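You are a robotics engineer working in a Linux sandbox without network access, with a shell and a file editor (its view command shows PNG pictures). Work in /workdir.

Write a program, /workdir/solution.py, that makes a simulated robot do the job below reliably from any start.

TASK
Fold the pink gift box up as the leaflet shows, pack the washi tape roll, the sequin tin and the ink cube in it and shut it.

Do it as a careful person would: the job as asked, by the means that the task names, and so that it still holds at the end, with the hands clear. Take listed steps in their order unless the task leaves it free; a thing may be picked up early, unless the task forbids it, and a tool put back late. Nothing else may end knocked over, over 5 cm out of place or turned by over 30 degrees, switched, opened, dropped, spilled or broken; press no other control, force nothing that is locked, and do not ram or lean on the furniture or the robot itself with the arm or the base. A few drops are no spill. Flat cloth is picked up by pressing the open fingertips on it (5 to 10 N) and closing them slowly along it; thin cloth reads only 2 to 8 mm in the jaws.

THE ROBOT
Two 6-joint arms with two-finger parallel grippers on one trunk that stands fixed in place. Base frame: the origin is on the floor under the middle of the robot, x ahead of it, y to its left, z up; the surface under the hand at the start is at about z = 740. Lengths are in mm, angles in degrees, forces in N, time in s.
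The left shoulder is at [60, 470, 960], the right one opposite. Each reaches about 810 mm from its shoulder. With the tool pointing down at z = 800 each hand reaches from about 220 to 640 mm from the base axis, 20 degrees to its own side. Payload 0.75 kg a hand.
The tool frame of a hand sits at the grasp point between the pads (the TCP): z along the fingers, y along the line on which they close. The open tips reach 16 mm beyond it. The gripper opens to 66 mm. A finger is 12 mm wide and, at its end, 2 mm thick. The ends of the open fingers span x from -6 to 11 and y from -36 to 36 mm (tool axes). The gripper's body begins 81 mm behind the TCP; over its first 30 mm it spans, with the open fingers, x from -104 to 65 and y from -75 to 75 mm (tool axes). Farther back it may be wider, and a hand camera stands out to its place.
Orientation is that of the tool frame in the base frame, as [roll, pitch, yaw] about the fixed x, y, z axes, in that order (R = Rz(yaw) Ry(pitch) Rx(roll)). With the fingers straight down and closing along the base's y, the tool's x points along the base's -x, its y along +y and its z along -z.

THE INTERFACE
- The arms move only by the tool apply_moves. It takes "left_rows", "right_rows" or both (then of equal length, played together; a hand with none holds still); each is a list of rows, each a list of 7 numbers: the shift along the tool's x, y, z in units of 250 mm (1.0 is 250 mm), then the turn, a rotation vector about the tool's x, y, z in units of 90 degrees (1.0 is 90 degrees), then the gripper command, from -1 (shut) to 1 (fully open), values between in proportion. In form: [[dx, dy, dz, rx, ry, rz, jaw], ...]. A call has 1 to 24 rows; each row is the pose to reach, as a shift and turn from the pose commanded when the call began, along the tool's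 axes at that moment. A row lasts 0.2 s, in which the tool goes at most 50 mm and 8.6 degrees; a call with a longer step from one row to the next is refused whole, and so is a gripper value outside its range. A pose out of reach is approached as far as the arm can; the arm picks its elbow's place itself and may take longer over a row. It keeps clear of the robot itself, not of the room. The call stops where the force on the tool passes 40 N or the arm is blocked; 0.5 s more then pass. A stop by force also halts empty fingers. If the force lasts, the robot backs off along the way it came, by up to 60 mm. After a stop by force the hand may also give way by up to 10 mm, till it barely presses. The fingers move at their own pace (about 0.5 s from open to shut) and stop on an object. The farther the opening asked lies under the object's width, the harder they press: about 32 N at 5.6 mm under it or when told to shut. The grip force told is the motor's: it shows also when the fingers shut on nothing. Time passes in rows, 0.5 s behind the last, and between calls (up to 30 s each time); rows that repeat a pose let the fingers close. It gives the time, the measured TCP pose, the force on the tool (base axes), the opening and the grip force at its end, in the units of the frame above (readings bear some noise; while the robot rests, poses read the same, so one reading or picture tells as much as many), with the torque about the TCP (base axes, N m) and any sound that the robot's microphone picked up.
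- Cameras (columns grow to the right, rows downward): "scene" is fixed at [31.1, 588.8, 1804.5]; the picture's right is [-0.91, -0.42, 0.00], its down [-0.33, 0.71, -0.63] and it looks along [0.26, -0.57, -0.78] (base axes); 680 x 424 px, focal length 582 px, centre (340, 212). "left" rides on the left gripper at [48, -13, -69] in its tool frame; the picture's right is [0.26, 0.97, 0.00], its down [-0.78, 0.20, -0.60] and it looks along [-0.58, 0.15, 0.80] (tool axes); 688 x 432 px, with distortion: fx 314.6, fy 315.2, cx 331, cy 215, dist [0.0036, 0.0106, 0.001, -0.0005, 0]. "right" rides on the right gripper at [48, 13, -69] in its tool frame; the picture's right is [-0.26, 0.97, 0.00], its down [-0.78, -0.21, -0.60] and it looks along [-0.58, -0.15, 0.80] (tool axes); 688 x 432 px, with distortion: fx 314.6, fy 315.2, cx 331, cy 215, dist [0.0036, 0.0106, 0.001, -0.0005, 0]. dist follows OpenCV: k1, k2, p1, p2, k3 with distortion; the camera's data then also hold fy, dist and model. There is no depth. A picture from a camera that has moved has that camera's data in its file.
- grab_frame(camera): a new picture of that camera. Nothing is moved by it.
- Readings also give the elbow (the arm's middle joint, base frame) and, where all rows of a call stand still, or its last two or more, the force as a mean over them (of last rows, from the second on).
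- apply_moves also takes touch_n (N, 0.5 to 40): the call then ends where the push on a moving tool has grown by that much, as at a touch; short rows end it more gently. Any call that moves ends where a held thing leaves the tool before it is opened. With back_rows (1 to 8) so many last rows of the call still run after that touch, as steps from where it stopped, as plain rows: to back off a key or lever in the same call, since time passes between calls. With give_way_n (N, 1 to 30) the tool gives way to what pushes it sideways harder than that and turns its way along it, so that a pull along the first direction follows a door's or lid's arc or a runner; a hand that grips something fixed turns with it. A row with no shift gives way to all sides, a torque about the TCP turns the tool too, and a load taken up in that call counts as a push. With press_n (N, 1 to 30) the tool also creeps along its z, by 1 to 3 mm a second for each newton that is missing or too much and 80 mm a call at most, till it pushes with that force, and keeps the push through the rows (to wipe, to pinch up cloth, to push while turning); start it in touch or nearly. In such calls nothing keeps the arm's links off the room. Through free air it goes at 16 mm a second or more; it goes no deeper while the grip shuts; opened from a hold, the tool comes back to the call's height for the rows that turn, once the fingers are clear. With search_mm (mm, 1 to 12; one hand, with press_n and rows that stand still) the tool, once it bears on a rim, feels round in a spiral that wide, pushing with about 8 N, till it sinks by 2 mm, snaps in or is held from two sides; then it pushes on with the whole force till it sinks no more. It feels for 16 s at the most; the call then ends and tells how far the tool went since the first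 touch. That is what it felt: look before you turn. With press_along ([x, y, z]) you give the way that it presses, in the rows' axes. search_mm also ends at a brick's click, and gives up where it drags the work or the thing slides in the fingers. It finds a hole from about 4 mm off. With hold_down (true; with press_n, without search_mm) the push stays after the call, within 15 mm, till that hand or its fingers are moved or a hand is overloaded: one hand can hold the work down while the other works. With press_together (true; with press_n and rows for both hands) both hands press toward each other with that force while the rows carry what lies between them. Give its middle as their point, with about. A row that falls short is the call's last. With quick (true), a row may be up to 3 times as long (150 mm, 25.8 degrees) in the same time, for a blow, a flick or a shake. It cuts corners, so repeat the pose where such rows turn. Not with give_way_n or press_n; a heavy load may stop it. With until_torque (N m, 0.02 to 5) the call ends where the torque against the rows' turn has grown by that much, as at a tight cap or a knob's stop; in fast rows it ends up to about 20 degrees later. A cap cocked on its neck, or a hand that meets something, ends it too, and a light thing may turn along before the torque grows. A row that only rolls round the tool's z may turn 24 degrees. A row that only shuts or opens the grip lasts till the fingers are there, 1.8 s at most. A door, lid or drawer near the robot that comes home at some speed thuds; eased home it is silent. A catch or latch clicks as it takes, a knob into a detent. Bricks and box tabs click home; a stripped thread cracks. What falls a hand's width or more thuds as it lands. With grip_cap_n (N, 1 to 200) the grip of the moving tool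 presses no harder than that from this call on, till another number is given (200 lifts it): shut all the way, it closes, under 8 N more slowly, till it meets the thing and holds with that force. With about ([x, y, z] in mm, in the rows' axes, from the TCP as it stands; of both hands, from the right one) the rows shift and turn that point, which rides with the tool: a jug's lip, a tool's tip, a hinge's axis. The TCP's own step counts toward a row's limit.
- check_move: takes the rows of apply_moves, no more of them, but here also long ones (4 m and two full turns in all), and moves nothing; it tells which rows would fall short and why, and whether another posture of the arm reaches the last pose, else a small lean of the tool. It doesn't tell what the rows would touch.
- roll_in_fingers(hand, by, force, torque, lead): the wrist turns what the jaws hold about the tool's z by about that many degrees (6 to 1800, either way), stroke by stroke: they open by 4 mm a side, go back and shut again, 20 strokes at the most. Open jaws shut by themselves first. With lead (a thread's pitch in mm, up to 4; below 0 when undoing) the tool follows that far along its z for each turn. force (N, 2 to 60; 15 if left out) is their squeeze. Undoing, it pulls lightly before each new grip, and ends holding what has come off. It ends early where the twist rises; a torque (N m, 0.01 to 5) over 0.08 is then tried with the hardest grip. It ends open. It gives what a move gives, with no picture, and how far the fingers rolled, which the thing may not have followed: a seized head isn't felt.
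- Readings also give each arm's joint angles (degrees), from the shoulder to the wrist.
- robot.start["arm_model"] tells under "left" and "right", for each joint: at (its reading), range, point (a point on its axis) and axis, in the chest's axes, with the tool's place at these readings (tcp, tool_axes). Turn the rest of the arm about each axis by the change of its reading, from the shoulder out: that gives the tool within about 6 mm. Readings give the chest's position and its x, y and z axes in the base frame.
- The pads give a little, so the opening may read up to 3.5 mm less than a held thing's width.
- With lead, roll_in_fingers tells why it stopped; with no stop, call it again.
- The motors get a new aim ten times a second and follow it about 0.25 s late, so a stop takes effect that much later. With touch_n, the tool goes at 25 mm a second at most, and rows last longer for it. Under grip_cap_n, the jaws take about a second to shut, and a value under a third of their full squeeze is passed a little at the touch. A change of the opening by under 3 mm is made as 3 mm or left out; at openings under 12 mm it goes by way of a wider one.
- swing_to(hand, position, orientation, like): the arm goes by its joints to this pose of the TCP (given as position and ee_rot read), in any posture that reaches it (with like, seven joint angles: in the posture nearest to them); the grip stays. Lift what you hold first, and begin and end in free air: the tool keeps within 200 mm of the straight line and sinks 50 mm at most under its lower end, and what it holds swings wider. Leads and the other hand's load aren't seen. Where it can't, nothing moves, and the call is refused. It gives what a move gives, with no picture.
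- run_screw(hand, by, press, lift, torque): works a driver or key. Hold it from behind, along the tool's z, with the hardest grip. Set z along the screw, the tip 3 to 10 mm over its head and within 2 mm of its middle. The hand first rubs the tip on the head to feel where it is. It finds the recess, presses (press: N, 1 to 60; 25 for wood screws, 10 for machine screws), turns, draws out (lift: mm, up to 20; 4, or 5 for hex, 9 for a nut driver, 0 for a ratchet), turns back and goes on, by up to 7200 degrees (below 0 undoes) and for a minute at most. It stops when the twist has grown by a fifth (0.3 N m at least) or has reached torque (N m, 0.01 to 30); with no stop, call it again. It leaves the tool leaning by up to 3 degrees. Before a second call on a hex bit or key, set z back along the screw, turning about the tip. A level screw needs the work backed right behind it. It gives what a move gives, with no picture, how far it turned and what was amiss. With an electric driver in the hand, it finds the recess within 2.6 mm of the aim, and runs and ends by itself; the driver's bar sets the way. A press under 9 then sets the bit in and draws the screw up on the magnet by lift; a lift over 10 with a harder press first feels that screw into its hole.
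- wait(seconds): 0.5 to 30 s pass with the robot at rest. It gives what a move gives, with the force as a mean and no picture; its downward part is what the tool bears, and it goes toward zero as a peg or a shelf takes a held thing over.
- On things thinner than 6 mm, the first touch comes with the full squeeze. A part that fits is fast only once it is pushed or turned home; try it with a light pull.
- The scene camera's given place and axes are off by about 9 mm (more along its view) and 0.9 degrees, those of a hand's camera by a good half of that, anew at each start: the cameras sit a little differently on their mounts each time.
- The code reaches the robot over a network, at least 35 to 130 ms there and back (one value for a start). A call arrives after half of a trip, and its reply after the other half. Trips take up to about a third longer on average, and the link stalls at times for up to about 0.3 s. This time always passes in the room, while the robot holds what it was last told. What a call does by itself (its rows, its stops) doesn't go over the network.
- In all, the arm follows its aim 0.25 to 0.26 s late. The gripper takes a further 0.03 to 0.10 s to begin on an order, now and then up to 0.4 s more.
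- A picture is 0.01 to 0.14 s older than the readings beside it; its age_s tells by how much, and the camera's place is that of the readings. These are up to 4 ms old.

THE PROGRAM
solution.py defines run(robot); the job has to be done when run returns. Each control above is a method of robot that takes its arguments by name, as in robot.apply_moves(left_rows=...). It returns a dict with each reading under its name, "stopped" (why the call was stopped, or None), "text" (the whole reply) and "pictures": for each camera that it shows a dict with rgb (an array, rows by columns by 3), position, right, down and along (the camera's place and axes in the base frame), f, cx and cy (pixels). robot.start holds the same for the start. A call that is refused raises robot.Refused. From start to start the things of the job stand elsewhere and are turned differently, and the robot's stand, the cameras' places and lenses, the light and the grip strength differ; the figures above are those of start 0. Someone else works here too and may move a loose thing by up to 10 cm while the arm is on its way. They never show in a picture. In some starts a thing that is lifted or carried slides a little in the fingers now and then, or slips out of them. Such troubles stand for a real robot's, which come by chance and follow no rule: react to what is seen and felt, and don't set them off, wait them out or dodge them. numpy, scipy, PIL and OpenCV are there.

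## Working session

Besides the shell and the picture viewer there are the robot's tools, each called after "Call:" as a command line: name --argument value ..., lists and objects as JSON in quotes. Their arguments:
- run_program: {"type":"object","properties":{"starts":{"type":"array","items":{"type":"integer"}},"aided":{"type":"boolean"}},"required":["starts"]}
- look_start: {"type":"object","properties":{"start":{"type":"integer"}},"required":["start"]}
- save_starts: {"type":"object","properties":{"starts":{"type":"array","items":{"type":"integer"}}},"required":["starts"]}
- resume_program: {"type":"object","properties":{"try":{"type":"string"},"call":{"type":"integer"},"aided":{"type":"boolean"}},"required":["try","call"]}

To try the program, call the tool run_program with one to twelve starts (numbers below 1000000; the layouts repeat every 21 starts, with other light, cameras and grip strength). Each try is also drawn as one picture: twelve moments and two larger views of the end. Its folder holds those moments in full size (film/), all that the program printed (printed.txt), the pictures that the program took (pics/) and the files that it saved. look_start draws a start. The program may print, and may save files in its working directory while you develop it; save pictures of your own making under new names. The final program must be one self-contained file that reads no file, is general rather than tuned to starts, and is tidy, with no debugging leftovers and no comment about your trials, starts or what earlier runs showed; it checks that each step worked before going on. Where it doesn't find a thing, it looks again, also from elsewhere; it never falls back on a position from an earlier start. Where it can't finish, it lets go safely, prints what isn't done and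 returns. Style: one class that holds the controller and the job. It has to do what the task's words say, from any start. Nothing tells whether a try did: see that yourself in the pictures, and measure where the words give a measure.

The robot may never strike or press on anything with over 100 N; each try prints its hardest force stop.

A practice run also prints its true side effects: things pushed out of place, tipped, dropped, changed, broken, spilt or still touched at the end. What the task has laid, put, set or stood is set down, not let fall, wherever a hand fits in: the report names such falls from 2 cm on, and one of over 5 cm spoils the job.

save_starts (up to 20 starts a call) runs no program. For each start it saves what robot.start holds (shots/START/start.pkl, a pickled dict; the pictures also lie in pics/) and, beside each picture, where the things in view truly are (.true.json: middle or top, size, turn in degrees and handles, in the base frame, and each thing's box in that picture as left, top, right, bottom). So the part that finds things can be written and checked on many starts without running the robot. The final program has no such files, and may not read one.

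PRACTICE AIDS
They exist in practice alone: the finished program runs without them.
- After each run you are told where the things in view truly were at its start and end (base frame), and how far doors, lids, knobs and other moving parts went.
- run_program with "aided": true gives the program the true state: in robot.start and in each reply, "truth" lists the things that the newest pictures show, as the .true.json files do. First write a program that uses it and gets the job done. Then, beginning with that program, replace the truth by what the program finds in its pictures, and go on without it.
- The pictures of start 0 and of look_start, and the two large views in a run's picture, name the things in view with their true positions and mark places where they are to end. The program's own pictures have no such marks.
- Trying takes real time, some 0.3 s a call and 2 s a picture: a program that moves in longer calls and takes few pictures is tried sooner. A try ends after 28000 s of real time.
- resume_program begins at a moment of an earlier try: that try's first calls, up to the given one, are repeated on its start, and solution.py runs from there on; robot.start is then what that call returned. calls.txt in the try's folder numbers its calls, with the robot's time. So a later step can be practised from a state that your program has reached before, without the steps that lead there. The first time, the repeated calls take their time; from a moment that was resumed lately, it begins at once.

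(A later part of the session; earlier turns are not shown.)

```bash
cd /workdir && ls && wc -l *.py && cat geo.py
```

```text
V.pkl
__pycache__
an1.pkl
an1.py
an2.py
an3.py
an4.py
an5.py
clear.py
core.py
dev.py
dry.py
e022.py
exp.py
geo.py
job.py
job_table_order.py
kin.py
off.py
pics
reach.py
rect.py
runs
s_ears.py
sheet.py
shots
solution.py
st_cal.pkl
start0
t1.py
t2.py
tab.py
tab2.py
tmpl.py
top.py
v
    15 an1.py
    29 an2.py
    10 an3.py
    43 an4.py
    17 an5.py
    29 clear.py
   392 core.py
    56 dev.py
    68 dry.py
    28 e022.py
   112 exp.py
   412 geo.py
   493 job.py
   354 job_table_order.py
    34 kin.py
    19 off.py
    18 reach.py
    14 rect.py
    32 s_ears.py
    17 sheet.py
    18 solution.py
    10 t1.py
     8 t2.py
    12 tab.py
    18 tab2.py
    54 tmpl.py
    17 top.py
  2329 total
import cv2
import numpy as np
from scipy.ndimage import map_coordinates
from scipy.optimize import least_squares
from scipy.spatial.transform import Rotation

HANDS = ("left", "right")
X, Y, Z = np.eye(3)
TABLE_Z = 740.0

# ---------------------------------------------------------------- poses


def unit(v):
    v = np.asarray(v, float)
    return v / np.maximum(np.linalg.norm(v, axis=-1, keepdims=True), 1e-9)


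def rot(axis, degrees=None):
    """Rotation about an axis, or by a rotation vector in degrees."""
    v = np.asarray(axis, float) * (1.0 if degrees is None else degrees)
    return cv2.Rodrigues(np.radians(v))[0]


def rotvec(R):
    return Rotation.from_matrix(R).as_rotvec(degrees=True)


def pose(p=(0, 0, 0), R=np.eye(3)):
    T = np.eye(4)
    T[:3, :3], T[:3, 3] = R, p
    return T


def inv(T):
    return pose(-T[:3, :3].T @ T[:3, 3], T[:3, :3].T)


def apply(T, points):
    return np.asarray(points, float) @ T[:3, :3].T + T[:3, 3]


def turn_about(point, axis, degrees):
    R = rot(axis, degrees)
    return pose(point - R @ point, R)


def shifted(T, shift):
    return pose(shift) @ T


def blend(A, B, u):
    R = A[:3, :3] @ rot(rotvec(A[:3, :3].T @ B[:3, :3]) * u)
    return pose(A[:3, 3] + (B[:3, 3] - A[:3, 3]) * u, R)


def gap(A, B):
    """Distance and angle between two poses."""
    return (np.linalg.norm(A[:3, 3] - B[:3, 3]),
            np.linalg.norm(rotvec(A[:3, :3].T @ B[:3, :3])))


def on_table(x, y, yaw):
    return pose((x, y, TABLE_Z), rot(Z, yaw))


def aim(heading, lean, roll=0.0):
    """Fingers down, leaned towards a heading; at roll 0 the camera trails."""
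    return rot(Z, heading) @ rot(Y, -lean) @ np.diag([-1.0, 1, -1]) @ rot(Z, roll)


# ---------------------------------------------------------------- arms

JOINTS = [0, 1, 3, 4, 5, 6]


def arm_chain(start, hand):
    model = start["arm_model"][hand]
    chest = pose(start["chest position"], np.array(start["chest axes"]).T)
    tool = Rotation.from_matrix(np.array(model["tool_axes"]).T).as_matrix()
    limits = np.array(model["range"])[JOINTS] + [3, -3]
    limits[2, 0] = 19.0
    return dict(at=np.array(model["at"])[JOINTS], limits=limits,
                points=apply(chest, np.array(model["point"])[JOINTS]),
                axes=unit(np.array(model["axis"])[JOINTS] @ chest[:3, :3].T),
                tool=chest @ pose(model["tcp"], tool))


def forward(chain, q):
    """The tool's pose and its Jacobian (mm and rad, per rad) at joint angles q."""
    T, points, axes = np.eye(4), [], []
    for point, axis, angle in zip(chain["points"], chain["axes"], q - chain["at"]):
        points.append(apply(T, point))
        axes.append(T[:3, :3] @ axis)
        T = T @ turn_about(point, axis, angle)
    T = T @ chain["tool"]
    return T, np.vstack([np.cross(axes, T[:3, 3] - points).T, np.transpose(axes)])


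def inverse(chain, goal, q):
    """Joint angles near q for a tool pose, and by how much they miss it."""
    weight = np.array([1, 1, 1, 200, 200, 200.0])
    for _ in range(60):
        T, J = forward(chain, q)
        error = np.r_[goal[:3, 3] - T[:3, 3],
                      np.radians(rotvec(goal[:3, :3] @ T[:3, :3].T))] * weight
        if np.linalg.norm(error) < 0.02:
            break
        J = J * weight[:, None]
        step = np.degrees(np.linalg.solve(J.T @ J + 9 * np.eye(6), J.T @ error))
        q = np.clip(q + step * min(1, 15 / np.abs(step).max()), *chain["limits"].T)
    return q, np.linalg.norm(error)


# ---------------------------------------------------------------- the box
# Box frame: origin on the table under the middle of the floor, y towards the
# front wall, x towards the far side wall.

CARD = 3.0


def both_halves(half):
    return half + [(-x, y) for x, y in half[::-1]]


def box_panels():
    """name: (parent, point on the crease, crease axis, flat outline)."""
    panels = {
        "floor": (None, None, None, both_halves([(81.5, -71.5), (81.5, 71.5)])),
        "front": ("floor", (0, 71.5), X, both_halves([(81.5, 71.5), (81.5, 116.8)])),
        "rim": ("front", (0, 116.8), X, both_halves([(79, 116.8), (79, 123.3)])),
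        "inner": ("rim", (0, 123.3), X, both_halves(
            [(79, 123.3), (76.7, 166.3), (64, 166.3), (62, 168.8), (28, 168.8), (26, 166.3)])),
        "back": ("floor", (0, -71.5), -X, both_halves([(81.5, -116.6), (81.5, -71.5)])),
        "lid": ("back", (0, -116.6), -X, both_halves([(77.8, -249.8), (77.8, -116.6)])),
        "flap": ("lid", (0, -249.8), -X, both_halves([(60, -285), (72, -249.8)])),
    }
    for side, s in (("far", 1), ("near", -1)):
        for name, parent, point, axis, outline in (
            ("side", "floor", (81.5, 0), -s * Y,
             [(81.5, -68.2), (126.6, -68.2), (126.6, 68.2), (81.5, 68.2)]),
            ("front ear", side + " side", (0, 68.2), X,
             [(84.5, 68.2), (124.6, 68.2), (124.6, 106.8), (115.6, 126.8), (84.5, 126.8)]),
            ("back ear", side + " side", (0, -68.2), -X,
             [(84.5, -120), (114.5, -120), (124.6, -101), (124.6, -68.2), (84.5, -68.2)]),
            ("wing", "lid", (77.1, 0), -s * Y,
             [(77.1, -241), (114, -227), (114, -163), (108, -148), (99, -135), (87, -125),
              (77.1, -122)]),
        ):
            panels[side + " " + name] = (parent, (s * point[0], point[1]), axis,
                                         [(s * x, y) for x, y in outline][::s])
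    return panels


PANELS = box_panels()
FLAT = dict.fromkeys(list(PANELS)[1:], 0.0)


def panel_poses(angles):
    """For each panel, the map from the flat blank into the folded box frame."""
    poses = {"floor": np.eye(4)}
    for name, (parent, point, axis, _) in PANELS.items():
        if parent:
            poses[name] = poses[parent] @ turn_about(np.r_[point, CARD / 2], axis, angles[name])
    return poses


def within(outline, points, margin=0.0):
    """Which 2-d points lie in an anticlockwise convex outline, grown by a margin."""
    a = np.asarray(outline, float)
    d = unit(np.roll(a, -1, 0) - a)
    out = np.c_[d[:, 1], -d[:, 0]]
    return (points @ out.T - (a * out).sum(1) <= margin).all(-1)


HULLS = {name: cv2.convexHull(np.float32(p[3]))[:, 0].astype(float) for name, p in PANELS.items()}


def outline_samples(step=3.0):
    """Per panel: points on its rim, the rim's direction, and which lie on a crease."""
    samples = {}
    for name, (_, _, _, outline) in PANELS.items():
        kin = [n for n, p in PANELS.items() if p[0] == name or n == PANELS[name][0]]
        points, along = [], []
        for a, b in zip(np.array(outline, float), np.roll(outline, -1, 0)):
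            length = np.linalg.norm(b - a)
            for u in np.arange(2.5, length - 2, step):
                points.append(a + (b - a) * u / length)
                along.append((b - a) / length)
        points, along = np.array(points), np.array(along)
        beyond = points + np.c_[along[:, 1], -along[:, 0]]
        crease = np.any([within(HULLS[n], beyond) for n in kin], 0)
        samples[name] = (np.c_[points, np.full(len(points), CARD / 2)],
                         np.c_[along, np.zeros(len(points))], crease)
    return samples


RIMS = outline_samples()


def first_hit(poses, eye, targets, skip=None):
    """Where the rays from an eye first meet card; 1 is at the target, inf nowhere."""
    nearest = np.full(len(targets), np.inf)
    for name, T in poses.items():
        if name == skip:
            continue
        back = inv(T)
        origin = apply(back, eye)
        rays = apply(back, targets) - origin
        rise = np.where(np.abs(rays[:, 2]) < 1e-6, 1e-6, rays[:, 2])
        for height in (0.0, CARD):
            u = (height - origin[2]) / rise
            hit = (u > 0) & within(HULLS[name], origin[:2] + u[:, None] * rays[:, :2])
            nearest = np.where(hit, np.minimum(nearest, u), nearest)
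    return nearest


# ---------------------------------------------------------------- pictures

MOUNT = {
    "left": pose((47.7, -12.5, -70.2), np.transpose(
        [(.2556, .9668, .0005), (-.7757, .2056, -.5967), (-.5770, .1521, .8025)])),
    "right": pose((47.7, 12.7, -69.0), np.transpose(
        [(-.2571, .9664, 0), (-.7757, -.2063, -.5964), (-.5764, -.1533, .8027)])),
}


def project(lens, local):
    depth = np.maximum(local[..., 2], 1e-3)
    x, y = np.clip(local[..., 0] / depth, -4, 4), np.clip(local[..., 1] / depth, -4, 4)
    k1, k2, p1, p2, _ = lens.get("dist", np.zeros(5))
    r = x * x + y * y
    grow = 1 + k1 * r + k2 * r * r
    u = x * grow + 2 * p1 * x * y + p2 * (r + 2 * x * x)
    v = y * grow + 2 * p2 * x * y + p1 * (r + 2 * y * y)
    return np.stack([lens["f"] * u + lens["cx"], lens.get("fy", lens["f"]) * v + lens["cy"]], -1)


def sample(image, pixels):
    return map_coordinates(image, [pixels[..., 1], pixels[..., 0]], order=1, cval=np.nan)


def analyse(picture):
    """A picture with its brightness (1 is the table) and its pinkness (1 is the card)."""
    rgb = cv2.GaussianBlur(picture["rgb"].astype(np.float32), (0, 0), 0.7)
    logs = np.log(rgb + 12)
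    level = rgb.mean(2)
    magenta = logs[..., 0] + logs[..., 2] - 2 * logs[..., 1]
    white = np.percentile(level, 92)
    light = rgb.max(2) / white
    view = dict(picture, light=light, grey=logs.mean(2), logs=logs)
    view["pink"] = (magenta - min(np.percentile(magenta[light > 0.6], 15), 0.05)) / 0.4
    return view


def step_edges(image, pixels, normals, reach):
    """Along each normal: where the image falls most steeply, and by how much."""
    s = np.arange(-reach - 1.5, reach + 1.6, 0.5)
    profile = sample(image, pixels[:, None] + normals[:, None] * s[None, :, None])
    fall = np.nan_to_num(profile[:, :-6] - profile[:, 6:])
    near = 1 - 0.25 * (s[3:-3] / reach) ** 2
    k = np.clip((fall * near).argmax(1), 1, fall.shape[1] - 2)
    a, b, c = (fall[np.arange(len(k)), k + i] for i in (-1, 0, 1))
    offset = s[k + 3] + 0.25 * np.clip((a - c) / np.minimum(a - 2 * b + c, -1e-9), -2, 2)
    return pixels + normals * offset[:, None], b


def image_normals(lens, local, along, outward):
    pixels = project(lens, local)
    tangent = unit(project(lens, local + 0.2 * along) - pixels)
    normals = np.c_[tangent[:, 1], -tangent[:, 0]]
    side = ((project(lens, local + 0.2 * outward) - pixels) * normals).sum(1)
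    return pixels, normals * np.where(side < 0, -1, 1)[:, None]


def card_edges(view, camera, angles, reach, names=PANELS):
    """Match the card's outline, seen from a camera pose in the box frame.

    Gives (panel, flat points, pixels, normals) for each panel with matches.
    """
    poses, to_camera, matches = panel_poses(angles), inv(camera), []
    for name in names:
        points, along, crease = RIMS[name]
        eye = apply(inv(poses[name]), camera[:3, 3])
        out = np.cross(along, Z)
        rays = points - eye
        side = unit(np.cross(along, rays))
        side *= np.where((side * out).sum(1) < 0, -1, 1)[:, None]
        points = points + np.where(crease[:, None], side, Z * np.sign(side[:, 2:])) * CARD / 2
        placed = apply(poses[name], points)
        spread = (reach + 2) * np.linalg.norm(rays, axis=1, keepdims=True) / view["f"]
        clear = np.ones(len(points), bool)
        for away in (0.8, spread):
            clear &= np.isinf(first_hit(poses, camera[:3, 3], apply(poses[name], points + side * away)))
        T = to_camera @ poses[name]
        local = apply(to_camera, placed)
        clear &= local[:, 2] > 25
        if not clear.any():
            continue
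        pixels, normals = image_normals(view, local[clear], along[clear] @ T[:3, :3].T,
                                        side[clear] @ T[:3, :3].T)
        found, fall = step_edges(view["pink"], pixels, normals, reach)
        inner, outer = found - 3 * normals, found + 3 * normals
        good = ((fall > 0.25) & (sample(view["pink"], inner) > 0.5)
                & (sample(view["pink"], outer) < 0.5)
                & (sample(view["light"], inner) > 0.4) & (sample(view["light"], outer) > 0.4))
        if good.any():
            matches.append((name, points[clear][good], found[good], normals[good]))
    return matches


def edge_errors(view, camera, poses, matches):
    to_camera = inv(camera)
    errors = [((project(view, apply(to_camera @ poses[name], points)) - found) * normals).sum(1)
              for name, points, found, normals in matches]
    return np.concatenate(errors + [[]])


def softened(errors, scale):
    """Errors reshaped so that least squares on them ignores outliers."""
    return np.sign(errors) * np.sqrt(np.log1p((errors / scale) ** 2))


def finger_outline(opening):
    """Points, directions and outward normals of the fingers' outline near the tips."""
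    points, along, outward = [], [], []
    for s in (-1, 1):
        y = s * (opening / 2 + 0.3)
        for u in np.arange(2.0, 24, 2):
            points += [(-2 - 0.19 * u, y, 16.3 - u), (8.1 + 0.21 * u, y + s * (1.3 + 0.43 * u), 16.3 - u)]
            along += [(-0.19, 0, -1), (0.21, s * 0.43, -1)]
            outward += [-X, X]
        for x in np.linspace(0, 6, 8):
            points.append((x, y, 16.3))
            along.append(X)
            outward.append(Z)
    return np.array(points), np.array(along), np.array(outward)


def nudged(T, change):
    """A pose shifted and turned in place by a 6-vector (mm, degrees)."""
    return pose(T[:3, 3] + change[:3], rot(change[3:6]) @ T[:3, :3])


def table_view(view, camera, layer, height, cell, corner=(150, -480), size=(600, 880)):
    """A layer of a picture mapped onto a level grid (rows x, columns y); NaN if unseen."""
    x, y = (c + np.arange(0, n, cell) for c, n in zip(corner, size))
    grid = np.stack(np.broadcast_arrays(x[:, None], y[None], TABLE_Z + height), -1)
    local = apply(inv(camera), grid)
    return np.where(local[..., 2] > 25, sample(layer, project(view, local)), np.nan), x, y


def find_blank(views):
    """Rough place (x, y, yaw) of the flat blank in (view, camera) pairs, and the match."""
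    cell, votes = 4.0, 0.0
    for view, camera in views:
        layer = np.where(view["light"] > 0.4, np.where(view["pink"] > 0.5, 1.0, -1.0), 0.0)
        grid, xs, ys = table_view(view, camera, layer, CARD, cell)
        votes = votes + np.nan_to_num(grid)
    votes = np.float32(np.clip(votes, -1, 1))
    half, best = 85, (-np.inf, None)
    for yaw in np.arange(-60, 60.1, 1.5):
        shape = np.zeros((2 * half + 1, 2 * half + 1), np.float32)
        for hull in HULLS.values():
            corners = (hull @ rot(Z, yaw)[:2, :2].T)[:, ::-1] / cell + half
            cv2.fillConvexPoly(shape, np.int32(corners * 16), 1.0, shift=4)
        kernel = 2 * shape - cv2.dilate(shape, np.ones((13, 13)))
        score = cv2.filter2D(votes, -1, kernel, borderType=cv2.BORDER_CONSTANT) / np.abs(kernel).sum()
        i, j = np.unravel_index(score.argmax(), score.shape)
        if score[i, j] > best[0]:
            best = (score[i, j], np.array([xs[i], ys[j], yaw]))
    return best[1], best[0]


def finger_at(R, point, side=0.0):
    """The tool pose that puts a fingertip, so far off the tool's middle, at a point."""
    return pose(np.asarray(point, float) - R @ (3, side, 16.3), R)


TIP = 16.3


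def hand_spheres(hand, opening):
    """Spheres (x, y, z, radius) that fill out a gripper in its tool frame."""
    fingers = [(3, side * (opening / 2 + 0.8 + 0.215 * u), TIP - u, 4 + 0.2 * u)
               for side in (-1, 1) for u in (4, 13, 24, 38, 56, 80)]
    return np.array(fingers + [(5, y, -104, 29) for y in (-34, 0, 34)] + [
        (-78, 0, -108, 31), (-45, 0, -108, 31), (50, MOUNT[hand][1, 3], -83, 20),
        (0, 0, -150, 36), (0, 0, -200, 40)])


def room_distance(points):
    """How far points are from the robot's platform, the leaflet's place and the things on the right."""
    x, y, z = points.T
    height = z - TABLE_Z
    return np.min([np.hypot(np.maximum(x - 205, 0), np.maximum(height - 90, 0)),
                   0.87 * (600 + 0.57 * height - x),
                   np.hypot(np.maximum(y + 240, 0), np.maximum(height - 24, 0)),
                   np.hypot(np.maximum(y + 400, 0), np.maximum(height - 75, 0)),
                   np.linalg.norm(np.maximum([560 - x, y + 390, height - 185], 0), axis=0)], 0)


def card_distance(poses, points):
    """How far points in the box frame are from the card."""
    nearest = np.full(len(points), np.inf)
    for name, T in poses.items():
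        local, corners = apply(inv(T), points), HULLS[name]
        out = unit(np.roll(corners, -1, 0) - corners) @ [[0, -1], [1, 0]]
        beyond = (local[:, :2] @ out.T - (corners * out).sum(1)).max(1)
        over = np.abs(local[:, 2] - CARD / 2) - CARD / 2
        nearest = np.minimum(nearest, np.hypot(np.maximum(beyond, 0), np.maximum(over, 0)))
    return nearest
```

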